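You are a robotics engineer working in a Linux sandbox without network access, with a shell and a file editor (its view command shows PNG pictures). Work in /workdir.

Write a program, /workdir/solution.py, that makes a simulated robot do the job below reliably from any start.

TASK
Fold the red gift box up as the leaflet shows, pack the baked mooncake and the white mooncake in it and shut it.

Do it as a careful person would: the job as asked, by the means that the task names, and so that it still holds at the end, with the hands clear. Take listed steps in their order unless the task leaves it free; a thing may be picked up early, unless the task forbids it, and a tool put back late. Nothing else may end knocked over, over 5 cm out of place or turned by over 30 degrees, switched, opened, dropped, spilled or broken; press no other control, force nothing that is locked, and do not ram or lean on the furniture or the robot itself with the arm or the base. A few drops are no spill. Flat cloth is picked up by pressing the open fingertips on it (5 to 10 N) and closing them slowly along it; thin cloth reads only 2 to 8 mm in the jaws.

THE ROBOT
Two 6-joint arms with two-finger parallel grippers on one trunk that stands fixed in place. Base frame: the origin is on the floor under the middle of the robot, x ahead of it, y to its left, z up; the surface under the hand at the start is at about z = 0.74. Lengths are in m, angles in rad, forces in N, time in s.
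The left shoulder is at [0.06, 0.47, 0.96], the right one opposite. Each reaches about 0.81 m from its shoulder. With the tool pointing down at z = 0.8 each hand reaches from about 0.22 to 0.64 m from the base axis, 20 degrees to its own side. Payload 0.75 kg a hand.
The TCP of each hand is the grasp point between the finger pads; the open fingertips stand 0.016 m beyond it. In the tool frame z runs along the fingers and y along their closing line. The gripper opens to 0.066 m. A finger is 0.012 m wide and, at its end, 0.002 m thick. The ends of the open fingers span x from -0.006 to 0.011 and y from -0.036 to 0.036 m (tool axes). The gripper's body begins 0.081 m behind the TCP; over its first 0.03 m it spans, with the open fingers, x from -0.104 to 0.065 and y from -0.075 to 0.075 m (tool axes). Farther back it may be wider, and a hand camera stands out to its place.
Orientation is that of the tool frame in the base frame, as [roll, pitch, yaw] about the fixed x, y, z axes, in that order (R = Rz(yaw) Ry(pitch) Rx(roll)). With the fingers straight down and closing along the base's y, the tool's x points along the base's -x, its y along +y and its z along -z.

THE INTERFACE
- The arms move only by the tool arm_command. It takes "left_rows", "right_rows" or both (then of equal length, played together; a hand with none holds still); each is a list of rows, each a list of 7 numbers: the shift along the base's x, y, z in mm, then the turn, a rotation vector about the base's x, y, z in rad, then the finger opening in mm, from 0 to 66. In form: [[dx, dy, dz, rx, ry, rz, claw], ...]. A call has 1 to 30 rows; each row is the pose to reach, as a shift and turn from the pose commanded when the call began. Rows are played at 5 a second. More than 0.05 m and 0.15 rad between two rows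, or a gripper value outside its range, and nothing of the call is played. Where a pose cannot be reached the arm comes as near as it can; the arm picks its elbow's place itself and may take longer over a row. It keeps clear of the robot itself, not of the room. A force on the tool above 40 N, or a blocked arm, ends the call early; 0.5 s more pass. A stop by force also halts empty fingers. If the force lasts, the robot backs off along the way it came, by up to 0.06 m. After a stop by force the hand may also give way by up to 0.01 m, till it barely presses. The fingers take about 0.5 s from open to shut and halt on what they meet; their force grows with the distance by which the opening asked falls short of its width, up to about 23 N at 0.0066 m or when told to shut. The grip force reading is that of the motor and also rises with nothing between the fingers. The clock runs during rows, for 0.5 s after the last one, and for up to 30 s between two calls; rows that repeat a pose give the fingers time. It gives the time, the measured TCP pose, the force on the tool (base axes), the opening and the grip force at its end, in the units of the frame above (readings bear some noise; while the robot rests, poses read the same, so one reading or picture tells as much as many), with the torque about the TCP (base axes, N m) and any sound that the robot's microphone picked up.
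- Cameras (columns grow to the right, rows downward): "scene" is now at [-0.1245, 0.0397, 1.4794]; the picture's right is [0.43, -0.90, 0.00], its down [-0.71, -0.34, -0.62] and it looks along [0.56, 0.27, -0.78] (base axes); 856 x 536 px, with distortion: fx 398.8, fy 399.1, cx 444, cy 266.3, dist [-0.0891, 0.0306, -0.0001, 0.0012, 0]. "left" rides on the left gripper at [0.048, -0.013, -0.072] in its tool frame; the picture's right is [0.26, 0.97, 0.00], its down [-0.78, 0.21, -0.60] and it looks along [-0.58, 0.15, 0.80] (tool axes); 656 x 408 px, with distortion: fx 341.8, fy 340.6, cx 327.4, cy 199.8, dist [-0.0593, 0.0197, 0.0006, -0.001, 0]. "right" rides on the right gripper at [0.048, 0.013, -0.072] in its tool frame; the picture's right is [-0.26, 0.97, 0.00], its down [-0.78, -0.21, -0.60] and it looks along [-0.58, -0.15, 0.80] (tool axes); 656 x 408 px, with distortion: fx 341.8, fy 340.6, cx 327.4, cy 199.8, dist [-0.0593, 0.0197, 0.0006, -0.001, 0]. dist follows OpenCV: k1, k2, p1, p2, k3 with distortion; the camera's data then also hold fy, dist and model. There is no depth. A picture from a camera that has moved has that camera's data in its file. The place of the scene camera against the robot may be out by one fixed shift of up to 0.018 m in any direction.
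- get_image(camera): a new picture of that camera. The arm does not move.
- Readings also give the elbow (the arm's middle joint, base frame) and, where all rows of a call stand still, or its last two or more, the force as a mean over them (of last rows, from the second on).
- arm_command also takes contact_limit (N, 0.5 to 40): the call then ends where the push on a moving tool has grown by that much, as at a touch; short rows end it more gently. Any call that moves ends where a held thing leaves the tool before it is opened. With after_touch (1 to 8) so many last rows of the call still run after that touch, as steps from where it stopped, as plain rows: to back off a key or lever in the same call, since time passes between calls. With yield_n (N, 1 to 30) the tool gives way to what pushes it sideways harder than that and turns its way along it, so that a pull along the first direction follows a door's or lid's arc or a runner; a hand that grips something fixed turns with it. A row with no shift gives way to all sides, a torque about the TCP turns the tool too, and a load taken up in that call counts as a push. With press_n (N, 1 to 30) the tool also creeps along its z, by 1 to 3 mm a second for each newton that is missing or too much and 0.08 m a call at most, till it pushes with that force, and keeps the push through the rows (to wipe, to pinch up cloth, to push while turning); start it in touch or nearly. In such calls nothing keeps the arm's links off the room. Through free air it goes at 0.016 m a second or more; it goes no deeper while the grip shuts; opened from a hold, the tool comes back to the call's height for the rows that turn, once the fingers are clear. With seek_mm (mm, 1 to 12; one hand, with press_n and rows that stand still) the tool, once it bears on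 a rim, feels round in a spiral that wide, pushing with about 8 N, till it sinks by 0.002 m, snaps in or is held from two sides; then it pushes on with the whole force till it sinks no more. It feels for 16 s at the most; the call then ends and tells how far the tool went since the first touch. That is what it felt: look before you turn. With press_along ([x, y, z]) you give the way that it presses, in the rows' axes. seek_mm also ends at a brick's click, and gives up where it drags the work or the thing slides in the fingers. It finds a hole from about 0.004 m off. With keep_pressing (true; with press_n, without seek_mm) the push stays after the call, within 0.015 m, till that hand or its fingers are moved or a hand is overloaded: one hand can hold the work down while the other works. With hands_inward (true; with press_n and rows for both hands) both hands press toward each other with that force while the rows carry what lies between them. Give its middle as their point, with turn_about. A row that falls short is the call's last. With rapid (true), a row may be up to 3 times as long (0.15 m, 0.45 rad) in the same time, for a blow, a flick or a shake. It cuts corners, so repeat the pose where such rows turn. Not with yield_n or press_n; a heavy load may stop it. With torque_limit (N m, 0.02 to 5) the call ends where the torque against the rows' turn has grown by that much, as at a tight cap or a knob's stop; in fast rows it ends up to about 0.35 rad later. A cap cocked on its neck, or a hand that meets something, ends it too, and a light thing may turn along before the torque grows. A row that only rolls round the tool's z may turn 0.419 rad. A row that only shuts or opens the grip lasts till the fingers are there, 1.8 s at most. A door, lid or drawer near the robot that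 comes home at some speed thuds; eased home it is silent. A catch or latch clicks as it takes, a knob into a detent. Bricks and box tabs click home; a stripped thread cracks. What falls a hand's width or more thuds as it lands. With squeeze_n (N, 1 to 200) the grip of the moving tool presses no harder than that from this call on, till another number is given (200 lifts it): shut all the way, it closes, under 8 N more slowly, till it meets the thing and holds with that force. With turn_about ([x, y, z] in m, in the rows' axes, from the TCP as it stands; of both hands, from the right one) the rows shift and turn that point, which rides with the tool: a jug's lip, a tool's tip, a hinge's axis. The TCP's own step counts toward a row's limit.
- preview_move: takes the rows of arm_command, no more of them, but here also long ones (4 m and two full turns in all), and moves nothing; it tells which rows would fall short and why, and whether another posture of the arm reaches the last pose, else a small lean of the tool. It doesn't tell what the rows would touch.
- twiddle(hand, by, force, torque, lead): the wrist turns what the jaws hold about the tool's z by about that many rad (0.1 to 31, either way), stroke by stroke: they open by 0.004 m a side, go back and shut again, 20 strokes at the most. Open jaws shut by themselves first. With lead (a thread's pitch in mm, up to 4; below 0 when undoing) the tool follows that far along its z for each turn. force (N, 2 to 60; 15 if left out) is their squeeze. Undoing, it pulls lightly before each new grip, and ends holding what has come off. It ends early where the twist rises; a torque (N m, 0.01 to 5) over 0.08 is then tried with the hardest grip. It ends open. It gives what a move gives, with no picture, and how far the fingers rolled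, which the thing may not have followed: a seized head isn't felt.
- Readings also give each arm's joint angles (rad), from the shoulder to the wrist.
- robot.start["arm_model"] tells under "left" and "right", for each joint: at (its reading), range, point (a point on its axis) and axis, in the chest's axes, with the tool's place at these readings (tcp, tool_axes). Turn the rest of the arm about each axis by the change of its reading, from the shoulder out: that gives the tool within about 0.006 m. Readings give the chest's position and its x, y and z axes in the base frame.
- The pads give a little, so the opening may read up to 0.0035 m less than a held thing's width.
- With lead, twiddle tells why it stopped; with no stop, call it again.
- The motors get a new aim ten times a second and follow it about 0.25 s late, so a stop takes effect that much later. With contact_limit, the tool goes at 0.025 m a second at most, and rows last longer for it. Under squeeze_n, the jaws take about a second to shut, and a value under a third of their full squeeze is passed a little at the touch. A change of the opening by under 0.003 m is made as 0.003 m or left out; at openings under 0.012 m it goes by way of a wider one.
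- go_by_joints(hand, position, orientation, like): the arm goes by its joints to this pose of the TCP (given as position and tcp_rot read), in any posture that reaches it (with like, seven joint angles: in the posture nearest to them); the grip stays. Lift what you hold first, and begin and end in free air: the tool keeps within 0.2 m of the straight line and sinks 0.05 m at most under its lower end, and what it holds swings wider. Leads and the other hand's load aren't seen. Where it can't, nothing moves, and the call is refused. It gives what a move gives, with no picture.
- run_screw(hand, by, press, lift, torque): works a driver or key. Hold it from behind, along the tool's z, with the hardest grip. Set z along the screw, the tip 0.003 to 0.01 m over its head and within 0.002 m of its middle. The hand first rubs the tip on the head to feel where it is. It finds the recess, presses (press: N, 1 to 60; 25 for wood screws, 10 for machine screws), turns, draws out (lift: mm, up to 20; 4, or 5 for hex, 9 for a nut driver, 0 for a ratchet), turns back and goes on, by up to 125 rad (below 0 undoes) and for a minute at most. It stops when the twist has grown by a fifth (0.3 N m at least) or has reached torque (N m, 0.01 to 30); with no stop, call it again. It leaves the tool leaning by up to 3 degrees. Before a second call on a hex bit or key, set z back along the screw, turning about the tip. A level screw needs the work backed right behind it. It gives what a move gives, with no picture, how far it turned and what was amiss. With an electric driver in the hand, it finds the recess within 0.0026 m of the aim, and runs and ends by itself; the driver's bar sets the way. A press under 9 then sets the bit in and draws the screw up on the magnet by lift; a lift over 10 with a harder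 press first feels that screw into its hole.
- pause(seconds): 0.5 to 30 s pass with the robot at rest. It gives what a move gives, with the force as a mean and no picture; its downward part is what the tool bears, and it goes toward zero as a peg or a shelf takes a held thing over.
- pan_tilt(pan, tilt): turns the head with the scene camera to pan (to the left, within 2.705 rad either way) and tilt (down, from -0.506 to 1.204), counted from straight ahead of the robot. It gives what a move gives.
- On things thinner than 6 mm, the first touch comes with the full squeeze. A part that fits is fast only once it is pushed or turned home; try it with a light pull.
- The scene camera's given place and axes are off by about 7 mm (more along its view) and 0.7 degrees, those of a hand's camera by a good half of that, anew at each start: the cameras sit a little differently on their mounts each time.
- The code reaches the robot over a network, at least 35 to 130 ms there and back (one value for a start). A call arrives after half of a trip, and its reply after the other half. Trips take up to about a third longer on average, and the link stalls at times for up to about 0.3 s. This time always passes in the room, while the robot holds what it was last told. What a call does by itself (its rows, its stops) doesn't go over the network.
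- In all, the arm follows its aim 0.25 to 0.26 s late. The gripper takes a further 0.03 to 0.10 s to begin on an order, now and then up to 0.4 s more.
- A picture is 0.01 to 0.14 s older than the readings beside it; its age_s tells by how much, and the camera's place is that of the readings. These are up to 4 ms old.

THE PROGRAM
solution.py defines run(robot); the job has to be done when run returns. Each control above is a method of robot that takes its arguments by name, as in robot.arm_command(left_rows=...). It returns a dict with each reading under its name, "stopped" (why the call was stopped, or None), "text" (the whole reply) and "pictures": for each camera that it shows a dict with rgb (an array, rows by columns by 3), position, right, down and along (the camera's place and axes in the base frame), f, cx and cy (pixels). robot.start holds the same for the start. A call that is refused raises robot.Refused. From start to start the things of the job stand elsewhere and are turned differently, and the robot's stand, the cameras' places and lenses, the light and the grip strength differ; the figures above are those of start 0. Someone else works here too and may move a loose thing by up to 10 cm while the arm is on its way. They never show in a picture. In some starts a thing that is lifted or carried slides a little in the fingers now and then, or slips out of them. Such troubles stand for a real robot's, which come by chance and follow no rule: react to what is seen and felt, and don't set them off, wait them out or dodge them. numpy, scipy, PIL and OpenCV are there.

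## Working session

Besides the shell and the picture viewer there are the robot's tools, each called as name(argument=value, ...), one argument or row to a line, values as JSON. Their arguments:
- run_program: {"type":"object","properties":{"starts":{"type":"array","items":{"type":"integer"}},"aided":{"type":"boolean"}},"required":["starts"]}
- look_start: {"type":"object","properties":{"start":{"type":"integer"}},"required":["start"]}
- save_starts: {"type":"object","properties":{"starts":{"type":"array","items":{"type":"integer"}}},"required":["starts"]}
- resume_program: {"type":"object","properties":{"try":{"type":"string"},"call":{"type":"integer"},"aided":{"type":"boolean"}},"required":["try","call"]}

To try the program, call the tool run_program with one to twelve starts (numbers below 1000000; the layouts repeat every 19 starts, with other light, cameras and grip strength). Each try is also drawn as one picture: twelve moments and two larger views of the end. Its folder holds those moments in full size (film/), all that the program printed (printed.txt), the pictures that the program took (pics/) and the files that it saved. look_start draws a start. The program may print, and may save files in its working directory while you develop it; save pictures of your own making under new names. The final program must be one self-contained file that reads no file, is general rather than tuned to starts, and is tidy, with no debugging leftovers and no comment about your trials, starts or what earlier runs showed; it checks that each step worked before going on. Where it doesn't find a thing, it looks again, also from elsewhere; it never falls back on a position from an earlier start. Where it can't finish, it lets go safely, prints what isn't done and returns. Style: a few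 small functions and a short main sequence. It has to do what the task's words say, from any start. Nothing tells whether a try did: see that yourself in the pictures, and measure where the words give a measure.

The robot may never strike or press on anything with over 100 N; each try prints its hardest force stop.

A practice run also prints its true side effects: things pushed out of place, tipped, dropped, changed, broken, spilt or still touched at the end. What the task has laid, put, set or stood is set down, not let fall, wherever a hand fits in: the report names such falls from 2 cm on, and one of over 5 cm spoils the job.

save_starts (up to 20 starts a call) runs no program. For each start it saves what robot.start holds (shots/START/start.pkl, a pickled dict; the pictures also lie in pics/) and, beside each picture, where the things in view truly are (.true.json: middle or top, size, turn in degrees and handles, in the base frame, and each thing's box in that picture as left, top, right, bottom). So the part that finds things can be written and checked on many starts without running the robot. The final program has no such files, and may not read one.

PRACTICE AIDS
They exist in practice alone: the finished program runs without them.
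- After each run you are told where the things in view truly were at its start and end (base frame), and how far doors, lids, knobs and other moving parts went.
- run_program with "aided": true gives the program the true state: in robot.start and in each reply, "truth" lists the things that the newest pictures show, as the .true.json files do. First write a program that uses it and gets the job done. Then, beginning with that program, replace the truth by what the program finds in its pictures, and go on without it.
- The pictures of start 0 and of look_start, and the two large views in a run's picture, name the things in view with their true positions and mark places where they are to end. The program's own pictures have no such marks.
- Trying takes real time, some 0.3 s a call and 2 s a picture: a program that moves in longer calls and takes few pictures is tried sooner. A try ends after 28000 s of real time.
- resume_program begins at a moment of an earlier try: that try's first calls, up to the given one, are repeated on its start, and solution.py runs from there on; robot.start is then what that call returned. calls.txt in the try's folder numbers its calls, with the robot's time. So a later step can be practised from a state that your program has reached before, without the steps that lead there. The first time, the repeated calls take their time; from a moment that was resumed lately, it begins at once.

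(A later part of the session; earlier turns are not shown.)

run_program(
  starts=[76,62,77,63,65,66,70,75],
  aided=true,
)

```text
start 76: the program ran to its end; ended at 1794 s after 844 calls; force stops 0; side effects: none; picture: runs/103_start76/film.png
truly, at the start (base frame, m): red gift box middle [0.414, 0.255, 0.741], turned 141.0 degrees; baked mooncake middle [0.396, -0.024, 0.755], turned 17.0 degrees; red gift box inside top [0.413, 0.254, 0.743], turned 141.0 degrees; white mooncake middle [0.411, -0.13, 0.755], turned -55.0 degrees; red gift box right back ear middle [0.283, 0.262, 0.741], turned to 0.0 degrees (shut 90.0, open 0.0); red gift box back wall middle [0.366, 0.195, 0.741], turned to -0.0 degrees (shut 90.0, open 0.0); red gift box right side middle [0.331, 0.322, 0.741], turned to -0.0 degrees (shut 90.0, open 0.0); red gift box right lid wing middle [0.246, 0.196, 0.741], turned to 0.0 degrees (shut 90.0, open 0.0); red gift box lid middle [0.321, 0.139, 0.741], turned to -0.0 degrees (shut 90.0, open 0.0); red gift box right front ear middle [0.38, 0.383, 0.741], turned to -0.0 degrees (shut 90.0, open 0.0); red gift box front wall middle [0.463, 0.316, 0.741], turned to -0.0 degrees (shut 90.0, open 0.0); red gift box lid flap middle [0.279, 0.086, 0.741], turned to -0.0 degrees (shut 90.0, open 0.0); red gift box left back ear middle [0.45, 0.128, 0.741], turned to 0.0 degrees (shut 90.0, open 0.0); red gift box wall top middle [0.481, 0.338, 0.741], turned to -0.0 degrees (shut 90.0, open 0.0); red gift box left side middle [0.498, 0.188, 0.741], turned to -0.0 degrees (shut 90.0, open 0.0); red gift box left lid wing middle [0.393, 0.078, 0.741], turned to 0.0 degrees (shut 90.0, open 0.0)
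truly, at the end (base frame, m): red gift box middle [0.393, -0.071, 0.741], turned 1.0 degrees; red gift box wall top middle [0.393, -0.12, 0.793], turned to 86.3 degrees (shut 90.0, open 0.0); red gift box front wall middle [0.394, -0.123, 0.767], turned to 89.4 degrees (shut 90.0, open 0.0); red gift box inner wall middle [0.393, -0.116, 0.768], turned to 92.9 degrees (shut 90.0, open 0.0); red gift box lid flap middle [0.393, -0.111, 0.766], turned to 84.2 degrees (shut 90.0, open 0.0); red gift box left side middle [0.311, -0.073, 0.767], turned to 90.3 degrees (shut 90.0, open 0.0); red gift box left lid wing middle [0.316, -0.067, 0.772], turned to 93.2 degrees (shut 90.0, open 0.0); red gift box lid middle [0.392, -0.064, 0.79], turned to 95.5 degrees (shut 90.0, open 0.0); red gift box left back ear middle [0.339, -0.024, 0.767], turned to 89.5 degrees (shut 90.0, open 0.0); red gift box right lid wing middle [0.467, -0.064, 0.772], turned to 97.1 degrees (shut 90.0, open 0.0); red gift box right side middle [0.474, -0.07, 0.767], turned to 90.3 degrees (shut 90.0, open 0.0); red gift box back wall middle [0.392, -0.018, 0.767], turned to 87.7 degrees (shut 90.0, open 0.0); red gift box right back ear middle [0.444, -0.022, 0.767], turned to 89.5 degrees (shut 90.0, open 0.0); altar set leaflet middle [0.598, -0.134, 0.873], turned 89.0 degrees; gift box leaflet middle [0.592, 0.63, 0.873], turned -90.0 degrees
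truly, parts that move: red gift box right back ear turns from 90 (shut) to 0 (open) degrees: 0 at the start, -77 to 166.4 on the way, 89.5 at the end; red gift box back wall turns from 90 (shut) to 0 (open) degrees: -0 at the start, -0.1 to 90.5 on the way, 87.7 at the end; red gift box right side turns from 90 (shut) to 0 (open) degrees: -0 at the start, -0 to 160.5 on the way, 90.3 at the end; red gift box right lid wing turns from 90 (shut) to 0 (open) degrees: 0 at the start, 0 to 172 on the way, 97.1 at the end; red gift box lid turns from 90 (shut) to 0 (open) degrees: -0 at the start, -0.5 to 95.5 on the way, 95.5 at the end; red gift box right front ear turns from 90 (shut) to 0 (open) degrees: -0 at the start, -77 to 166.1 on the way, 89.6 at the end; red gift box front wall turns from 90 (shut) to 0 (open) degrees: -0 at the start, -0.2 to 90.6 on the way, 89.4 at the end; red gift box lid flap turns from 90 (shut) to 0 (open) degrees: -0 at the start, -0 to 110.1 on the way, 84.2 at the end
TROUBLE crease ('side-',) the right arm stopped short: out of reach | bear+=-41 fear+=-41 side+=91 side-=15 top=10 box [375.  95. 
shut back=90 flap=84 lid=93 | back=87.7 lid=95.5 flap=84.2 wing+=97.1 wing-=93.2 front=89.4 tab [-44.08, 0.97]

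start 62: the program ran to its end; ended at 1577 s after 781 calls; force stops 0; side effects: none; picture: runs/103_start62/film.png
truly, at the start (base frame, m): red gift box middle [0.353, 0.338, 0.741], turned -92.0 degrees; baked mooncake middle [0.35, 0.093, 0.755], turned -165.0 degrees; red gift box inside top [0.355, 0.338, 0.743], turned -92.0 degrees; white mooncake middle [0.372, -0.036, 0.755], turned -83.0 degrees; red gift box left side middle [0.356, 0.445, 0.741], turned to -0.0 degrees (shut 90.0, open 0.0); red gift box left front ear middle [0.279, 0.448, 0.741], turned to -0.0 degrees (shut 90.0, open 0.0); red gift box right front ear middle [0.272, 0.234, 0.741], turned to -0.0 degrees (shut 90.0, open 0.0); red gift box right side middle [0.349, 0.231, 0.741], turned to -0.0 degrees (shut 90.0, open 0.0); red gift box left back ear middle [0.433, 0.443, 0.741], turned to 0.0 degrees (shut 90.0, open 0.0); red gift box front wall middle [0.276, 0.341, 0.741], turned to -0.0 degrees (shut 90.0, open 0.0); red gift box right back ear middle [0.426, 0.229, 0.741], turned to 0.0 degrees (shut 90.0, open 0.0); red gift box wall top middle [0.247, 0.342, 0.741], turned to -0.0 degrees (shut 90.0, open 0.0); red gift box back wall middle [0.43, 0.336, 0.741], turned to -0.0 degrees (shut 90.0, open 0.0); red gift box left lid wing middle [0.508, 0.428, 0.741], turned to 0.0 degrees (shut 90.0, open 0.0); red gift box inner wall middle [0.218, 0.343, 0.741], turned to -0.0 degrees (shut 90.0, open 0.0); red gift box lid middle [0.502, 0.333, 0.741], turned to -0.0 degrees (shut 90.0, open 0.0)
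truly, at the end (base frame, m): red gift box middle [0.388, -0.061, 0.741], turned -1.0 degrees; red gift box wall top middle [0.387, -0.11, 0.793], turned to 86.4 degrees (shut 90.0, open 0.0); red gift box front wall middle [0.387, -0.113, 0.767], turned to 89.5 degrees (shut 90.0, open 0.0); red gift box inner wall middle [0.387, -0.106, 0.768], turned to 92.8 degrees (shut 90.0, open 0.0); red gift box lid flap middle [0.388, -0.101, 0.766], turned to 83.9 degrees (shut 90.0, open 0.0); red gift box left side middle [0.307, -0.06, 0.767], turned to 91.3 degrees (shut 90.0, open 0.0); red gift box left lid wing middle [0.312, -0.054, 0.772], turned to 91.3 degrees (shut 90.0, open 0.0); red gift box right front ear middle [0.439, -0.11, 0.766], turned to 89.6 degrees (shut 90.0, open 0.0); red gift box lid middle [0.388, -0.054, 0.79], turned to 95.7 degrees (shut 90.0, open 0.0); red gift box left back ear middle [0.337, -0.012, 0.766], turned to 89.5 degrees (shut 90.0, open 0.0); red gift box right lid wing middle [0.464, -0.057, 0.772], turned to 95.1 degrees (shut 90.0, open 0.0); red gift box right side middle [0.469, -0.062, 0.767], turned to 91.2 degrees (shut 90.0, open 0.0); red gift box back wall middle [0.389, -0.009, 0.767], turned to 87.7 degrees (shut 90.0, open 0.0); red gift box right back ear middle [0.441, -0.014, 0.766], turned to 89.5 degrees (shut 90.0, open 0.0); altar set leaflet middle [0.591, -0.08, 0.873], turned 90.0 degrees; gift box leaflet middle [0.599, 0.68, 0.873], turned -90.0 degrees
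truly, parts that move: red gift box left side turns from 90 (shut) to 0 (open) degrees: -0 at the start, -0 to 159.3 on the way, 91.3 at the end; red gift box left front ear turns from 90 (shut) to 0 (open) degrees: -0 at the start, -73.1 to 166.6 on the way, 89.6 at the end; red gift box right front ear turns from 90 (shut) to 0 (open) degrees: -0 at the start, -75.3 to 165.9 on the way, 89.6 at the end; red gift box right side turns from 90 (shut) to 0 (open) degrees: -0 at the start, -0 to 160 on the way, 91.2 at the end; red gift box left back ear turns from 90 (shut) to 0 (open) degrees: 0 at the start, -73.1 to 160.6 on the way, 89.5 at the end; red gift box front wall turns from 90 (shut) to 0 (open) degrees: -0 at the start, -0.2 to 90.5 on the way, 89.5 at the end; red gift box right back ear turns from 90 (shut) to 0 (open) degrees: 0 at the start, -71.3 to 167.8 on the way, 89.5 at the end; red gift box wall top turns from 90 (shut) to 0 (open) degrees: -0 at the start, -0.1 to 97.4 on the way, 86.4 at the end
shut back=90 flap=84 lid=93 | back=87.7 lid=95.7 flap=83.9 wing+=95.1 wing-=91.3 front=89.5 tab [-44.08, 0.95]

start 77: the program ran to its end; ended at 1404 s after 714 calls; force stops 0; side effects: none; picture: runs/103_start77/film.png
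truly, at the start (base frame, m): red gift box middle [0.438, 0.278, 0.741], turned -101.0 degrees; baked mooncake middle [0.492, 0.054, 0.755], turned 72.0 degrees; red gift box inside top [0.44, 0.277, 0.743], turned -101.0 degrees; white mooncake middle [0.375, 0.058, 0.755], turned -150.0 degrees; red gift box left front ear middle [0.383, 0.398, 0.741], turned to -0.0 degrees (shut 90.0, open 0.0); red gift box left side middle [0.459, 0.383, 0.741], turned to -0.0 degrees (shut 90.0, open 0.0); red gift box front wall middle [0.362, 0.293, 0.741], turned to -0.0 degrees (shut 90.0, open 0.0); red gift box wall top middle [0.334, 0.298, 0.741], turned to -0.0 degrees (shut 90.0, open 0.0); red gift box inner wall middle [0.306, 0.304, 0.741], turned to -0.0 degrees (shut 90.0, open 0.0); red gift box left back ear middle [0.534, 0.368, 0.741], turned to 0.0 degrees (shut 90.0, open 0.0); red gift box back wall middle [0.514, 0.263, 0.741], turned to -0.0 degrees (shut 90.0, open 0.0); red gift box right front ear middle [0.341, 0.188, 0.741], turned to -0.0 degrees (shut 90.0, open 0.0); red gift box right side middle [0.417, 0.172, 0.741], turned to -0.0 degrees (shut 90.0, open 0.0); red gift box left lid wing middle [0.605, 0.341, 0.741], turned to 0.0 degrees (shut 90.0, open 0.0); red gift box lid middle [0.585, 0.249, 0.741], turned to -0.0 degrees (shut 90.0, open 0.0); red gift box right back ear middle [0.493, 0.158, 0.741], turned to 0.0 degrees (shut 90.0, open 0.0)
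truly, at the end (base frame, m): red gift box middle [0.401, -0.082, 0.741], turned 0.0 degrees; red gift box wall top middle [0.401, -0.131, 0.792], turned to 92.0 degrees (shut 90.0, open 0.0); red gift box front wall middle [0.401, -0.134, 0.767], turned to 89.4 degrees (shut 90.0, open 0.0); red gift box inner wall middle [0.401, -0.127, 0.767], turned to 87.2 degrees (shut 90.0, open 0.0); red gift box lid flap middle [0.401, -0.123, 0.77], turned to 86.5 degrees (shut 90.0, open 0.0); red gift box left lid wing middle [0.325, -0.078, 0.774], turned to 93.8 degrees (shut 90.0, open 0.0); red gift box left side middle [0.319, -0.083, 0.767], turned to 90.4 degrees (shut 90.0, open 0.0); red gift box lid middle [0.4, -0.075, 0.792], turned to 93.2 degrees (shut 90.0, open 0.0); red gift box right front ear middle [0.453, -0.13, 0.767], turned to 89.6 degrees (shut 90.0, open 0.0); red gift box left back ear middle [0.347, -0.034, 0.767], turned to 89.5 degrees (shut 90.0, open 0.0); red gift box right lid wing middle [0.475, -0.077, 0.775], turned to 98.2 degrees (shut 90.0, open 0.0); red gift box back wall middle [0.4, -0.03, 0.767], turned to 87.6 degrees (shut 90.0, open 0.0); red gift box right side middle [0.482, -0.082, 0.767], turned to 90.4 degrees (shut 90.0, open 0.0); red gift box right back ear middle [0.453, -0.034, 0.767], turned to 89.5 degrees (shut 90.0, open 0.0); gift box leaflet middle [0.58, 0.666, 0.873], turned -94.0 degrees
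truly, parts that move: red gift box left front ear turns from 90 (shut) to 0 (open) degrees: -0 at the start, -73.6 to 169.3 on the way, 89.6 at the end; red gift box left side turns from 90 (shut) to 0 (open) degrees: -0 at the start, -0 to 159.5 on the way, 90.4 at the end; red gift box front wall turns from 90 (shut) to 0 (open) degrees: -0 at the start, -0.1 to 90.6 on the way, 89.4 at the end; red gift box wall top turns from 90 (shut) to 0 (open) degrees: -0 at the start, -0 to 98.3 on the way, 92 at the end; red gift box inner wall turns from 90 (shut) to 0 (open) degrees: -0 at the start, -1.4 to 109.3 on the way, 87.2 at the end; red gift box left back ear turns from 90 (shut) to 0 (open) degrees: 0 at the start, -73.5 to 166.2 on the way, 89.5 at the end; red gift box back wall turns from 90 (shut) to 0 (open) degrees: -0 at the start, -0.1 to 90.5 on the way, 87.6 at the end; red gift box right front ear turns from 90 (shut) to 0 (open) degrees: -0 at the start, -77.3 to 167.2 on the way, 89.6 at the end
shut back=90 flap=84 lid=91 | back=87.6 lid=93.2 flap=86.5 wing+=98.2 wing-=93.8 front=89.4 tab [-44.06, 0.3]

start 63: the program ran to its end; ended at 1628 s after 818 calls; force stops 0; side effects: none; picture: runs/103_start63/film.png
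truly, at the start (base frame, m): red gift box middle [0.396, 0.261, 0.741], turned 78.0 degrees; baked mooncake middle [0.351, 0.107, 0.755], turned -108.0 degrees; red gift box inside top [0.394, 0.261, 0.743], turned 78.0 degrees; white mooncake middle [0.43, -0.065, 0.755], turned 90.0 degrees; red gift box left back ear middle [0.299, 0.172, 0.741], turned to 0.0 degrees (shut 90.0, open 0.0); red gift box left side middle [0.374, 0.156, 0.741], turned to -0.0 degrees (shut 90.0, open 0.0); red gift box left lid wing middle [0.228, 0.199, 0.741], turned to 0.0 degrees (shut 90.0, open 0.0); red gift box right side middle [0.417, 0.366, 0.741], turned to -0.0 degrees (shut 90.0, open 0.0); red gift box left front ear middle [0.45, 0.14, 0.741], turned to -0.0 degrees (shut 90.0, open 0.0); red gift box right front ear middle [0.493, 0.35, 0.741], turned to -0.0 degrees (shut 90.0, open 0.0); red gift box right back ear middle [0.342, 0.381, 0.741], turned to 0.0 degrees (shut 90.0, open 0.0); red gift box right lid wing middle [0.266, 0.384, 0.741], turned to 0.0 degrees (shut 90.0, open 0.0); red gift box front wall middle [0.471, 0.245, 0.741], turned to -0.0 degrees (shut 90.0, open 0.0); red gift box back wall middle [0.32, 0.277, 0.741], turned to -0.0 degrees (shut 90.0, open 0.0); red gift box wall top middle [0.5, 0.24, 0.741], turned to -0.0 degrees (shut 90.0, open 0.0); red gift box lid middle [0.249, 0.291, 0.741], turned to -0.0 degrees (shut 90.0, open 0.0)
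truly, at the end (base frame, m): red gift box middle [0.399, -0.078, 0.741], turned -1.0 degrees; red gift box wall top middle [0.398, -0.127, 0.793], turned to 86.6 degrees (shut 90.0, open 0.0); red gift box front wall middle [0.398, -0.13, 0.767], turned to 89.4 degrees (shut 90.0, open 0.0); red gift box inner wall middle [0.398, -0.123, 0.768], turned to 92.5 degrees (shut 90.0, open 0.0); red gift box lid flap middle [0.398, -0.118, 0.766], turned to 83.9 degrees (shut 90.0, open 0.0); red gift box left side middle [0.318, -0.077, 0.767], turned to 90.4 degrees (shut 90.0, open 0.0); red gift box left lid wing middle [0.323, -0.071, 0.772], turned to 92.4 degrees (shut 90.0, open 0.0); red gift box lid middle [0.399, -0.071, 0.79], turned to 95.7 degrees (shut 90.0, open 0.0); red gift box right front ear middle [0.45, -0.127, 0.767], turned to 89.6 degrees (shut 90.0, open 0.0); red gift box right lid wing middle [0.474, -0.073, 0.772], turned to 96.9 degrees (shut 90.0, open 0.0); red gift box back wall middle [0.4, -0.025, 0.767], turned to 87.8 degrees (shut 90.0, open 0.0); red gift box right side middle [0.48, -0.079, 0.767], turned to 90.4 degrees (shut 90.0, open 0.0); red gift box right back ear middle [0.452, -0.03, 0.767], turned to 89.5 degrees (shut 90.0, open 0.0); altar set leaflet middle [0.641, -0.08, 0.873], turned 90.0 degrees
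truly, parts that move: red gift box left back ear turns from 90 (shut) to 0 (open) degrees: 0 at the start, -71.8 to 162.8 on the way, 89.5 at the end; red gift box left side turns from 90 (shut) to 0 (open) degrees: -0 at the start, -0 to 158.9 on the way, 90.4 at the end; red gift box left lid wing turns from 90 (shut) to 0 (open) degrees: 0 at the start, 0 to 163.5 on the way, 92.4 at the end; red gift box right side turns from 90 (shut) to 0 (open) degrees: -0 at the start, -0 to 158.9 on the way, 90.4 at the end; red gift box left front ear turns from 90 (shut) to 0 (open) degrees: -0 at the start, -71.8 to 167.6 on the way, 89.6 at the end; red gift box right front ear turns from 90 (shut) to 0 (open) degrees: -0 at the start, -71.6 to 166.6 on the way, 89.6 at the end; red gift box right back ear turns from 90 (shut) to 0 (open) degrees: 0 at the start, -66.5 to 166.9 on the way, 89.5 at the end; red gift box right lid wing turns from 90 (shut) to 0 (open) degrees: 0 at the start, 0 to 172 on the way, 96.9 at the end
shut back=95 flap=84 lid=89 | back=87.8 lid=95.7 flap=83.9 wing+=96.9 wing-=92.4 bear-=89.5 front=89.4 tab [-43.99, 0.94]

start 65: the program ran to its end; ended at 1573 s after 797 calls; force stops 1, the hardest at 40 N; side effects: none; picture: runs/103_start65/film.png
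truly, at the start (base frame, m): red gift box middle [0.427, 0.29, 0.741], turned -62.0 degrees; baked mooncake middle [0.453, 0.065, 0.755], turned -141.0 degrees; red gift box inside top [0.429, 0.291, 0.743], turned -62.0 degrees; white mooncake middle [0.368, -0.044, 0.755], turned -163.0 degrees; red gift box left front ear middle [0.308, 0.348, 0.741], turned to -0.0 degrees (shut 90.0, open 0.0); red gift box front wall middle [0.359, 0.253, 0.741], turned to -0.0 degrees (shut 90.0, open 0.0); red gift box wall top middle [0.334, 0.24, 0.741], turned to -0.0 degrees (shut 90.0, open 0.0); red gift box inner wall middle [0.308, 0.226, 0.741], turned to -0.0 degrees (shut 90.0, open 0.0); red gift box left side middle [0.377, 0.384, 0.741], turned to -0.0 degrees (shut 90.0, open 0.0); red gift box left back ear middle [0.445, 0.42, 0.741], turned to 0.0 degrees (shut 90.0, open 0.0); red gift box right front ear middle [0.409, 0.159, 0.741], turned to -0.0 degrees (shut 90.0, open 0.0); red gift box back wall middle [0.495, 0.326, 0.741], turned to -0.0 degrees (shut 90.0, open 0.0); red gift box right side middle [0.478, 0.195, 0.741], turned to -0.0 degrees (shut 90.0, open 0.0); red gift box left lid wing middle [0.517, 0.444, 0.741], turned to 0.0 degrees (shut 90.0, open 0.0); red gift box right back ear middle [0.545, 0.231, 0.741], turned to 0.0 degrees (shut 90.0, open 0.0); red gift box lid middle [0.559, 0.36, 0.741], turned to -0.0 degrees (shut 90.0, open 0.0)
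truly, at the end (base frame, m): red gift box middle [0.405, -0.062, 0.741], turned 3.0 degrees; red gift box wall top middle [0.408, -0.11, 0.793], turned to 85.7 degrees (shut 90.0, open 0.0); red gift box front wall middle [0.408, -0.114, 0.767], turned to 89.5 degrees (shut 90.0, open 0.0); red gift box inner wall middle [0.408, -0.107, 0.768], turned to 93.5 degrees (shut 90.0, open 0.0); red gift box lid flap middle [0.407, -0.102, 0.767], turned to 84.9 degrees (shut 90.0, open 0.0); red gift box left side middle [0.324, -0.066, 0.767], turned to 90.5 degrees (shut 90.0, open 0.0); red gift box left lid wing middle [0.329, -0.061, 0.773], turned to 92.8 degrees (shut 90.0, open 0.0); red gift box lid middle [0.405, -0.055, 0.79], turned to 94.9 degrees (shut 90.0, open 0.0); red gift box right front ear middle [0.46, -0.108, 0.767], turned to 89.6 degrees (shut 90.0, open 0.0); red gift box right lid wing middle [0.479, -0.053, 0.773], turned to 97.9 degrees (shut 90.0, open 0.0); red gift box back wall middle [0.403, -0.009, 0.767], turned to 87.7 degrees (shut 90.0, open 0.0); red gift box right side middle [0.486, -0.058, 0.767], turned to 90.5 degrees (shut 90.0, open 0.0); red gift box right back ear middle [0.455, -0.011, 0.767], turned to 89.5 degrees (shut 90.0, open 0.0)
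truly, parts that move: red gift box left front ear turns from 90 (shut) to 0 (open) degrees: -0 at the start, -72.2 to 167.8 on the way, 89.6 at the end; red gift box front wall turns from 90 (shut) to 0 (open) degrees: -0 at the start, -0.4 to 90.6 on the way, 89.5 at the end; red gift box wall top turns from 90 (shut) to 0 (open) degrees: -0 at the start, -0 to 98.4 on the way, 85.7 at the end; red gift box inner wall turns from 90 (shut) to 0 (open) degrees: -0 at the start, -1.2 to 110 on the way, 93.5 at the end; red gift box left side turns from 90 (shut) to 0 (open) degrees: -0 at the start, -0 to 159 on the way, 90.5 at the end; red gift box left back ear turns from 90 (shut) to 0 (open) degrees: 0 at the start, -72.2 to 161.9 on the way, 89.5 at the end; red gift box right front ear turns from 90 (shut) to 0 (open) degrees: -0 at the start, -77.5 to 168 on the way, 89.6 at the end; red gift box back wall turns from 90 (shut) to 0 (open) degrees: -0 at the start, -0.1 to 90.5 on the way, 87.7 at the end
TROUBLE lay_out () the white cake is not where it should be |  box [427. 290. 741.] -62 t0
TROUBLE crease ('wing+',) the left arm stopped short: stopped in row 6 (left hand): the force on the tool passed its limit at 40 N
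TROUBLE pack_cake ('baked',) the right arm stopped short: stopped in row 1 (right hand): the held thing left the tool; the command
shut back=90 flap=84 lid=92 | back=87.7 lid=94.9 flap=84.9 wing+=97.9 wing-=92.8 bear+=89.5 front=89.5 tab [-44.09, 1.03]

start 66: the program ran to its end; ended at 1477 s after 736 calls; force stops 0; side effects: none; picture: runs/103_start66/film.png
truly, at the start (base frame, m): red gift box middle [0.409, 0.222, 0.741], turned 85.0 degrees; baked mooncake middle [0.407, -0.109, 0.755], turned -19.0 degrees; red gift box inside top [0.408, 0.222, 0.743], turned 85.0 degrees; white mooncake middle [0.473, 0.053, 0.755], turned 23.0 degrees; red gift box right side middle [0.419, 0.329, 0.741], turned to -0.0 degrees (shut 90.0, open 0.0); red gift box right front ear middle [0.496, 0.322, 0.741], turned to -0.0 degrees (shut 90.0, open 0.0); red gift box right back ear middle [0.342, 0.335, 0.741], turned to 0.0 degrees (shut 90.0, open 0.0); red gift box front wall middle [0.486, 0.215, 0.741], turned to -0.0 degrees (shut 90.0, open 0.0); red gift box wall top middle [0.515, 0.213, 0.741], turned to -0.0 degrees (shut 90.0, open 0.0); red gift box back wall middle [0.332, 0.229, 0.741], turned to -0.0 degrees (shut 90.0, open 0.0); red gift box inner wall middle [0.544, 0.21, 0.741], turned to -0.0 degrees (shut 90.0, open 0.0); red gift box right lid wing middle [0.266, 0.329, 0.741], turned to 0.0 degrees (shut 90.0, open 0.0); red gift box left back ear middle [0.324, 0.122, 0.741], turned to 0.0 degrees (shut 90.0, open 0.0); red gift box left lid wing middle [0.25, 0.141, 0.741], turned to 0.0 degrees (shut 90.0, open 0.0); red gift box lid middle [0.261, 0.235, 0.741], turned to -0.0 degrees (shut 90.0, open 0.0);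 red gift box left side middle [0.4, 0.115, 0.741], turned to -0.0 degrees (shut 90.0, open 0.0)
truly, at the end (base frame, m): red gift box middle [0.401, -0.069, 0.741], turned 3.0 degrees; red gift box wall top middle [0.403, -0.118, 0.792], turned to 90.8 degrees (shut 90.0, open 0.0); red gift box front wall middle [0.404, -0.121, 0.767], turned to 89.4 degrees (shut 90.0, open 0.0); red gift box inner wall middle [0.403, -0.114, 0.767], turned to 88.4 degrees (shut 90.0, open 0.0); red gift box lid flap middle [0.403, -0.109, 0.767], turned to 84.7 degrees (shut 90.0, open 0.0); red gift box left side middle [0.32, -0.073, 0.767], turned to 90.4 degrees (shut 90.0, open 0.0); red gift box left lid wing middle [0.324, -0.067, 0.773], turned to 89.7 degrees (shut 90.0, open 0.0); red gift box lid middle [0.401, -0.062, 0.79], turned to 95.0 degrees (shut 90.0, open 0.0); red gift box left back ear middle [0.346, -0.023, 0.767], turned to 89.5 degrees (shut 90.0, open 0.0); red gift box back wall middle [0.399, -0.017, 0.767], turned to 87.7 degrees (shut 90.0, open 0.0); red gift box right lid wing middle [0.476, -0.06, 0.773], turned to 97.4 degrees (shut 90.0, open 0.0); red gift box right side middle [0.482, -0.065, 0.767], turned to 90.4 degrees (shut 90.0, open 0.0); altar set leaflet middle [0.641, -0.08, 0.873], turned 90.0 degrees
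truly, parts that move: red gift box right side turns from 90 (shut) to 0 (open) degrees: -0 at the start, -0 to 158.3 on the way, 90.4 at the end; red gift box right front ear turns from 90 (shut) to 0 (open) degrees: -0 at the start, -69.9 to 167.4 on the way, 89.6 at the end; red gift box right back ear turns from 90 (shut) to 0 (open) degrees: 0 at the start, -64.1 to 165 on the way, 89.5 at the end; red gift box front wall turns from 90 (shut) to 0 (open) degrees: -0 at the start, -0.2 to 90.6 on the way, 89.4 at the end; red gift box wall top turns from 90 (shut) to 0 (open) degrees: -0 at the start, -0.1 to 98.4 on the way, 90.8 at the end; red gift box back wall turns from 90 (shut) to 0 (open) degrees: -0 at the start, -0.1 to 90.5 on the way, 87.7 at the end; red gift box inner wall turns from 90 (shut) to 0 (open) degrees: -0 at the start, -1.4 to 110.3 on the way, 88.4 at the end; red gift box right lid wing turns from 90 (shut) to 0 (open) degrees: 0 at the start, 0 to 172 on the way, 97.4 at the end
shut back=90 flap=84 lid=93 | back=87.7 lid=95.0 flap=84.7 wing+=97.4 wing-=89.7 front=89.4 tab [-44.06, 0.44]

start 70: the program ran to its end; ended at 2025 s after 999 calls; force stops 0; side effects: white mooncake was dropped, not set down; white mooncake was let fall 5 cm into its place; picture: runs/103_start70/film.png
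truly, at the start (base frame, m): red gift box middle [0.569, 0.347, 0.741], turned 71.0 degrees; baked mooncake middle [0.463, 0.074, 0.755], turned -168.0 degrees; red gift box inside top [0.567, 0.348, 0.743], turned 71.0 degrees; white mooncake middle [0.389, -0.032, 0.755], turned 44.0 degrees; red gift box lid middle [0.428, 0.396, 0.741], turned to -0.0 degrees (shut 90.0, open 0.0); red gift box lid flap middle [0.364, 0.419, 0.741], turned to -0.0 degrees (shut 90.0, open 0.0); red gift box right lid wing middle [0.457, 0.486, 0.741], turned to 0.0 degrees (shut 90.0, open 0.0); red gift box back wall middle [0.496, 0.373, 0.741], turned to -0.0 degrees (shut 90.0, open 0.0); red gift box left lid wing middle [0.395, 0.308, 0.741], turned to 0.0 degrees (shut 90.0, open 0.0); red gift box right back ear middle [0.531, 0.474, 0.741], turned to 0.0 degrees (shut 90.0, open 0.0); red gift box left back ear middle [0.461, 0.271, 0.741], turned to 0.0 degrees (shut 90.0, open 0.0); red gift box right side middle [0.604, 0.449, 0.741], turned to -0.0 degrees (shut 90.0, open 0.0); red gift box left side middle [0.534, 0.246, 0.741], turned to -0.0 degrees (shut 90.0, open 0.0); red gift box front wall middle [0.642, 0.322, 0.741], turned to -0.0 degrees (shut 90.0, open 0.0); red gift box right front ear middle [0.677, 0.423, 0.741], turned to -0.0 degrees (shut 90.0, open 0.0); red gift box left front ear middle [0.607, 0.221, 0.741], turned to -0.0 degrees (shut 90.0, open 0.0)
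truly, at the end (base frame, m): red gift box middle [0.411, -0.064, 0.741], turned 1.0 degrees; baked mooncake middle [0.383, -0.059, 0.758], turned -168.0 degrees; red gift box inside top [0.411, -0.062, 0.743], turned 1.0 degrees; white mooncake middle [0.454, -0.041, 0.758], turned -79.0 degrees; red gift box wall top middle [0.412, -0.112, 0.793], turned to 82.4 degrees (shut 90.0, open 0.0); red gift box front wall middle [0.412, -0.115, 0.767], turned to 89.5 degrees (shut 90.0, open 0.0); red gift box inner wall middle [0.412, -0.108, 0.768], turned to 96.7 degrees (shut 90.0, open 0.0); red gift box left side middle [0.329, -0.066, 0.767], turned to 90.5 degrees (shut 90.0, open 0.0); red gift box lid flap middle [0.407, 0.094, 0.859], turned to 49.2 degrees (shut 90.0, open 0.0); red gift box left back ear middle [0.357, -0.016, 0.767], turned to 89.3 degrees (shut 90.0, open 0.0); red gift box right side middle [0.492, -0.062, 0.767], turned to 90.3 degrees (shut 90.0, open 0.0); red gift box left lid wing middle [0.332, 0.049, 0.821], turned to 93.0 degrees (shut 90.0, open 0.0); red gift box lid middle [0.408, 0.06, 0.807], turned to 0.9 degrees (shut 90.0, open 0.0); red gift box back wall middle [0.409, 0.007, 0.759], turned to 41.6 degrees (shut 90.0, open 0.0); red gift box right back ear middle [0.462, -0.013, 0.767], turned to 86.7 degrees (shut 90.0, open 0.0); red gift box right lid wing middle [0.484, 0.052, 0.821], turned to 94.5 degrees (shut 90.0, open 0.0)
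truly, parts that move: red gift box lid turns from 90 (shut) to 0 (open) degrees: -0 at the start, -1.2 to 9.1 on the way, 0.9 at the end; red gift box lid flap turns from 90 (shut) to 0 (open) degrees: -0 at the start, -0 to 89.3 on the way, 49.2 at the end; red gift box right lid wing turns from 90 (shut) to 0 (open) degrees: 0 at the start, 0 to 172 on the way, 94.5 at the end; red gift box back wall turns from 90 (shut) to 0 (open) degrees: -0 at the start, -0.1 to 84.7 on the way, 41.6 at the end; red gift box left lid wing turns from 90 (shut) to 0 (open) degrees: 0 at the start, 0 to 167.7 on the way, 93 at the end; red gift box right back ear turns from 90 (shut) to 0 (open) degrees: 0 at the start, -76.1 to 166.7 on the way, 86.7 at the end; red gift box left back ear turns from 90 (shut) to 0 (open) degrees: 0 at the start, -73.1 to 160.6 on the way, 89.3 at the end; red gift box right side turns from 90 (shut) to 0 (open) degrees: -0 at the start, -0 to 160.3 on the way, 90.3 at the end
TROUBLE pack_cake ('white',) the right arm stopped short: stopped in row 9 (right hand): the held thing left the tool; the command
TROUBLE pack_cake ('white',) cannot find the white cake | back=42 flap=49 top=82 box [411. -64. 741.] 1 t0
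TROUBLE pack_cake ('white',) cannot find the white cake | back=42 flap=49 top=82 box [411. -64. 741.] 1 t0
TROUBLE pack_cake ('white',) cannot find the white cake | back=42 flap=49 top=82 box [411. -64. 741.] 1 t0
TROUBLE pack_cake ('white',) cannot find the white cake | back=42 flap=49 top=82 box [411. -64. 741.] 1 t0
TROUBLE pack_cake ('white',) cannot find the white cake | back=42 flap=49 top=82 box [411. -64. 741.] 1 t0
Not done (cannot find the white cake): pack_cake white, shut_lid

start 75: the program ran to its end; ended at 1381 s after 691 calls; force stops 0; side effects: none; picture: runs/103_start75/film.png
truly, at the start (base frame, m): red gift box middle [0.5, 0.284, 0.741], turned -74.0 degrees; baked mooncake middle [0.466, 0.067, 0.755], turned -120.0 degrees; red gift box inside top [0.502, 0.284, 0.743], turned -74.0 degrees; white mooncake middle [0.364, 0.069, 0.755], turned 90.0 degrees; red gift box left front ear middle [0.396, 0.365, 0.741], turned to -0.0 degrees (shut 90.0, open 0.0); red gift box left side middle [0.471, 0.387, 0.741], turned to -0.0 degrees (shut 90.0, open 0.0); red gift box front wall middle [0.426, 0.262, 0.741], turned to -0.0 degrees (shut 90.0, open 0.0); red gift box left back ear middle [0.544, 0.408, 0.741], turned to 0.0 degrees (shut 90.0, open 0.0); red gift box wall top middle [0.398, 0.254, 0.741], turned to -0.0 degrees (shut 90.0, open 0.0); red gift box inner wall middle [0.371, 0.246, 0.741], turned to -0.0 degrees (shut 90.0, open 0.0); red gift box back wall middle [0.575, 0.305, 0.741], turned to -0.0 degrees (shut 90.0, open 0.0); red gift box left lid wing middle [0.62, 0.416, 0.741], turned to 0.0 degrees (shut 90.0, open 0.0); red gift box right front ear middle [0.456, 0.159, 0.741], turned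 to -0.0 degrees (shut 90.0, open 0.0); red gift box right side middle [0.53, 0.181, 0.741], turned to -0.0 degrees (shut 90.0, open 0.0); red gift box lid middle [0.644, 0.325, 0.741], turned to -0.0 degrees (shut 90.0, open 0.0); red gift box right back ear middle [0.604, 0.202, 0.741], turned to 0.0 degrees (shut 90.0, open 0.0)
truly, at the end (base frame, m): red gift box middle [0.404, -0.07, 0.741], turned 0.0 degrees; red gift box left front ear middle [0.352, -0.118, 0.767], turned to 89.6 degrees (shut 90.0, open 0.0); red gift box wall top middle [0.404, -0.118, 0.793], turned to 85.5 degrees (shut 90.0, open 0.0); red gift box front wall middle [0.404, -0.122, 0.767], turned to 89.4 degrees (shut 90.0, open 0.0); red gift box inner wall middle [0.404, -0.115, 0.768], turned to 93.6 degrees (shut 90.0, open 0.0); red gift box lid flap middle [0.404, -0.11, 0.769], turned to 85.6 degrees (shut 90.0, open 0.0); red gift box left side middle [0.323, -0.069, 0.767], turned to 90.4 degrees (shut 90.0, open 0.0); red gift box left lid wing middle [0.328, -0.064, 0.774], turned to 92.0 degrees (shut 90.0, open 0.0); red gift box lid middle [0.404, -0.063, 0.791], turned to 94.1 degrees (shut 90.0, open 0.0); red gift box right front ear middle [0.456, -0.119, 0.767], turned to 89.6 degrees (shut 90.0, open 0.0); red gift box right lid wing middle [0.479, -0.065, 0.774], turned to 96.4 degrees (shut 90.0, open 0.0); red gift box back wall middle [0.405, -0.017, 0.767], turned to 87.6 degrees (shut 90.0, open 0.0); red gift box right side middle [0.486, -0.071, 0.767], turned to 90.3 degrees (shut 90.0, open 0.0); red gift box right back ear middle [0.458, -0.022, 0.767], turned to 89.5 degrees (shut 90.0, open 0.0)
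truly, parts that move: red gift box left front ear turns from 90 (shut) to 0 (open) degrees: -0 at the start, -69.8 to 167.6 on the way, 89.6 at the end; red gift box left side turns from 90 (shut) to 0 (open) degrees: -0 at the start, -0 to 158.3 on the way, 90.4 at the end; red gift box front wall turns from 90 (shut) to 0 (open) degrees: -0 at the start, -0.1 to 90.6 on the way, 89.4 at the end; red gift box left back ear turns from 90 (shut) to 0 (open) degrees: 0 at the start, -69.7 to 162.1 on the way, 89.5 at the end; red gift box wall top turns from 90 (shut) to 0 (open) degrees: -0 at the start, -0 to 98.3 on the way, 85.5 at the end; red gift box inner wall turns from 90 (shut) to 0 (open) degrees: -0 at the start, -1.3 to 109.2 on the way, 93.6 at the end; red gift box back wall turns from 90 (shut) to 0 (open) degrees: -0 at the start, -0.1 to 90.5 on the way, 87.6 at the end; red gift box left lid wing turns from 90 (shut) to 0 (open) degrees: 0 at the start, 0 to 164.8 on the way, 92 at the end
shut back=90 flap=84 lid=92 | back=87.6 lid=94.1 flap=85.6 wing+=96.4 wing-=92.0 front=89.4 tab [-44.0, 1.07]
```

```bash
cd /workdir/runs; awk '/^== 18/,0' 103_start70/log.txt | cut -c1-200 | head -60; echo; echo 65; awk '/^== 1 /,/^== 2 /' 103_start65/log.txt | cut -c1-200 | head -30;  awk '/^== 14/,/^== 15/' 103_start65/log.txt | cut -c1-220 | head -30; awk '/^== 18/,/^== 19/' 103_start65/log.txt | cut -c1-220 | head -40
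```

```text
== 18 pack_cake baked t=1372 cpu 177 wall 1499
   packed [ -53.1 -115.7    0. ] back=42 flap=49 top=82 box [411. -64. 741.] 1 t0
  plan cake (np.float64(140.22417601891752), 0) | r cost 0.57 tilt 0 az -180 cam -130
cake True 0.94 0.35
   cake baked [130] [ 351.3 -181.4  740. ] seen [ 350.8 -185.   740. ] true [ 361. -183.  755.]
cake True 0.95 0.00
   close [131] [-0.6 -0.   0. ]
   grip 50.8 4.8 height 64.95475686895031
   grip 50.8 4.5 true [383. -59. 769.]
cake True 0.80 0.30
   cake baked [133] [372.9 -63.1 742.9] seen [374.5 -60.5 742.9] true [383. -59. 758.]
   packed [-29.4   5.1   2.9] back=42 top=82 box [411. -64. 741.] 1 t0
== 19 pack_cake white t=1406 cpu 179 wall 1525
look 134 r n 204 share 0.74 mis 0.01 step [ 1.1 -1.1 -1. ] [0.1 0.  0.1] back=40 flap=46
   packed [  43.5 -113.1    0. ] back=42 top=82 box [411. -64. 741.] 1 t0
  plan cake (np.float64(-139.92398652013398), 0) | r cost 0.80 tilt 0 az -180 cam -50
cake False 0.94 0.31
   cake white [135] [ 446.5 -178.7  740. ] seen [ 447.3 -186.   740. ] true [ 455. -182.  755.]
cake False 0.89 0.00
   close [136] [-0.2 -0.2 -0. ]
   grip 52.0 2.4 height 64.95475686895031
   STOP right stopped in row 9 (right hand): the held thing left the tool; the commanded pose is now the [array([290.9, 366.9, 933.2]), array([438.9, -57.1, 839.7])]
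TROUBLE pack_cake ('white',) the right arm stopped short: stopped in row 9 (right hand): the held thing left the tool; the commanded pose is now the measured one | back=42 top=82 box [411. -64. 741.] 
   arrive right [ 4.3  4.3 12.1] [ 0.6  0.  -2.5] True
search ['0.63 400 -100 8', '0.48 415 -90 40']
cake False 0.39 0.35
search ['0.61 400 -100 8', '0.46 415 -90 40']
cake False 0.40 0.37
search ['0.68 380 -90 8', '0.53 395 -85 40']
cake False 0.39 0.34
search ['0.67 390 -95 8', '0.51 410 -85 44']
cake False 0.43 0.37
survey [  0.7 380.  -90.    0.1] {'white': None}
look 137 r n 489 share 0.71 mis 0.02 step [13.4 25.2 23.1] [-0.  -5.2  5.6] back=40 flap=45 lid=2
cake False 0.37 0.20
   cake white [138] [402.9 -64.2 740. ] seen None true [454. -41. 758.]
cake False 0.28 0.22
   cake white [139] [402.9 -64.2 740. ] seen None true [454. -41. 758.]
cake False 0.30 0.26
   cake white [140] [402.9 -64.2 740. ] seen None true [454. -41. 758.]
cake False 0.36 0.32
   cake white [141] [ 434. -160.  740.] seen None true [454. -41. 758.]
cake False 0.33 0.28
   cake white [142] [ 434. -160.  740.] seen None true [454. -41. 758.]
cake False 0.38 0.35
   cake white [143] [ 434. -160.  740.] seen None true [454. -41. 758.]
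cake False 0.26 0.21
   cake white [144] [434. -20. 740.] seen None true [454. -41. 758.]
cake False 0.24 0.21
   cake white [145] [434. -20. 740.] seen None true [454. -41. 758.]
cake False 0.32 0.24
   cake white [146] [434. -20. 740.] seen None true [454. -41. 758.]
cake False 0.41 0.33
   cake white [147] [434. 120. 740.] seen None true [454. -41. 758.]
cake False 0.36 0.33
   cake white [148] [434. 120. 740.] seen None true [454. -41. 758.]
cake False 0.42 0.29
   cake white [149] [434. 120. 740.] seen None true [454. -41. 758.]
cake False 0.32 0.23
   cake white [150] [434. 260. 740.] seen None true [454. -41. 758.]

65
== 1 lay_out t=59 cpu 7 wall 59
  plan cake (0, 15) | r cost 0.17 tilt 15 az -90 cam 90
cake False 0.92 0.23
   cake white [13] [364.5 -55.4 740. ] seen [365.1 -43.3 740. ] true [368. -44. 755.]
  plan cake (0, 15) | r cost 0.21 tilt 15 az -90 cam 90
cake False 0.86 0.27
   cake white [14] [365.1 -43.3 740. ] seen [363.1 -48.1 740. ] true [368. -44. 755.]
cake False 0.21 0.03
   close [15] None
  plan cake (0, 15) | r cost 0.19 tilt 15 az -90 cam 90
cake False 0.32 0.20
   cake white [16] [363.1 -48.1 740. ] seen None true [434. -54. 755.]
cake False 0.56 0.33
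   cake white [17] [363.1 -48.1 740. ] seen None true [434. -54. 755.]
cake False 0.59 0.34
   cake white [18] [363.1 -48.1 740. ] seen None true [434. -54. 755.]
cake False 0.68 0.33
   cake white [19] [363.1 -48.1 740. ] seen None true [434. -54. 755.]
TROUBLE lay_out () the white cake is not where it should be |  box [427. 290. 741.] -62 t0
   arrive right [2.7 6.  8.6] [-0.9  0.5 -0.3] True
search ['1.15 425 280 -64', '0.97 495 315 116']
cake True 0.98 0.54
cake False 0.92 0.38
survey [  1.1 425.  280.   -1.1] {'baked': array([452.3,  53.2, 740. ]), 'white': array([431.2, -66.1, 740. ])}
  plan cake (280, 15) | r cost 0.35 tilt 15 az -170 cam 10
cake False 0.93 0.33
   cake white [21] [434.3 -64.6 740. ] seen [433.7 -57.1 740. ] true [434. -54. 755.]
cake False 0.85 0.00
   close [22] [-0.4  0.8  0. ]
   grip 51.9 3.6 height 12.0
== 14 crease wing+ t=1124 cpu 160 wall 1215
   STOP left stopped in row 6 (left hand): the force on the tool passed its limit at 40 N (the readings [array([394. , 311.3, 759.3]), array([ 300.2, -264.4,  933.9])]
TROUBLE crease ('wing+',) the left arm stopped short: stopped in row 6 (left hand): the force on the tool passed its limit at 40 N (the readings are from after the stop); the commanded pose is now the measured one | flap
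   arrive left [ 6.6 -2.6  5.4] [ 1.3 -0.4 -1.1] True
search ['1.17 405 155 1', '0.72 345 175 -31']
cake True 0.98 0.54
cake False 0.92 0.38
survey [  1.2 405.  155.    0. ] {'baked': array([ 357.6, -199.7,  740. ]), 'white': array([ 455.2, -191.9,  740. ])}
   drag [  -0. -228.] to [405. -70.] miss [11.  9.] yaw 1 2 l touch -1.1 lag [-8.4 -7.6] dz -0.3 F [-4.  8. 12.] reach 519
  plan  | l cost 0.60 tilt 22 az 67 cam -84 | r cost 0.62 tilt 40 az -145 cam 35
   before flap=15 wing+=17 wing-=13 | flap=15 wing+=16 wing-=14 box [419. -54. 742.] 4 t0
 end l tip [ 45.6 168.2   7.5] err [-4.6  3.5 -9.3] gap 25 F [ 3.3 -1.3  4.8] | bear+=93 bear-=90 flap=15 front=89 side+=91 side-=90 top=86 wing+=172 wing-=14 box [419. -53. 742.] 5 t0
 end l tip [ 45.6 168.2   7.5] err [-4.6  3.5 -9.3] gap 25 F [ 3.3 -1.3  4.8] | bear+=93 bear-=90 flap=15 front=89 side+=91 side-=90 top=86 wing+=172 wing-=14 box [419. -53. 742.] 5 t0
[ -5.1  -0.2 -11.4]
wing+ seen flap=16 wing-=13 | bear+=93 bear-=90 flap=15 front=89 side+=91 side-=90 top=86 wing+=98 wing-=13 box [419. -56. 742.] 5 t0
== 15 crease wing- t=1216 cpu 170 wall 1303
== 18 pack_cake baked t=1407 cpu 189 wall 1500
look 134 r n 448 share 0.75 mis 0.01 step [ 0.6 -0.6 -1.3] [0.  0.2 0.1] back=41 flap=48 lid=2
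   packed [ -39.6 -130.7    0. ] back=42 flap=49 box [404. -64. 741.] 2 t0
  plan cake (np.float64(139.9568943779325), 0) | r cost 0.57 tilt 0 az -180 cam -130
cake True 0.96 0.31
   cake baked [135] [ 357.6 -199.7  740. ] seen [ 347.1 -192.9  740. ] true [ 358. -187.  755.]
  plan cake (np.float64(139.9568943779325), 0) | r cost 0.57 tilt 0 az -180 cam -130
cake True 0.96 0.31
   cake baked [136] [ 347.1 -192.9  740. ] seen [ 347.3 -193.6  740. ] true [ 358. -187.  755.]
cake True 0.96 0.00
   close [137] [-0.3  0.4  0. ]
   grip 51.9 2.8 height 64.95475686895031
   STOP right stopped in row 1 (right hand): the held thing left the tool; the commanded pose is now the [array([280.3, 379.1, 929.9]), array([ 358.6, -170.3,  843.9])]
TROUBLE pack_cake ('baked',) the right arm stopped short: stopped in row 1 (right hand): the held thing left the tool; the commanded pose is now the measured one | back=42 box [404. -64. 741.] 2 t0
   arrive right [2.6 3.4 9.3] [0.2 1.4 0.5] True
search ['0.97 405 -100 8', '0.80 425 -85 52']
cake True 0.98 0.52
cake False 0.92 0.37
survey [   1.   405.  -100.     0.1] {'baked': array([ 357.2, -198.2,  740. ]), 'white': array([ 455.5, -192.4,  740. ])}
   packed [ -39.8 -127.7    0. ] back=42 box [404. -64. 741.] 2 t0
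  plan cake (np.float64(139.47613837471704), 0) | r cost 0.58 tilt 0 az -180 cam -131
cake True 0.95 0.39
   cake baked [140] [ 357.2 -198.2  740. ] seen [ 346.3 -191.5  740. ] true [ 357. -186.  755.]
  plan cake (np.float64(139.47613837471704), 0) | r cost 0.58 tilt 0 az -180 cam -131
cake True 0.95 0.32
   cake baked [141] [ 346.3 -191.5  740. ] seen [ 345.5 -191.8  740. ] true [ 357. -186.  755.]
cake True 0.96 0.00
   close [142] [ 0.3 -0.7  0. ]
   grip 50.5 5.6 height 64.95475686895031
   grip 50.5 5.2 true [374. -60. 769.]
cake True 0.79 0.31
   cake baked [144] [367.2 -68.  742.9] seen [369.1 -64.7 742.9] true [374. -59. 758.]
   packed [-29.1   5.9   2.9] back=41 box [404. -64. 741.] 2 t0
== 19 pack_cake white t=1470 cpu 195 wall 1558
```

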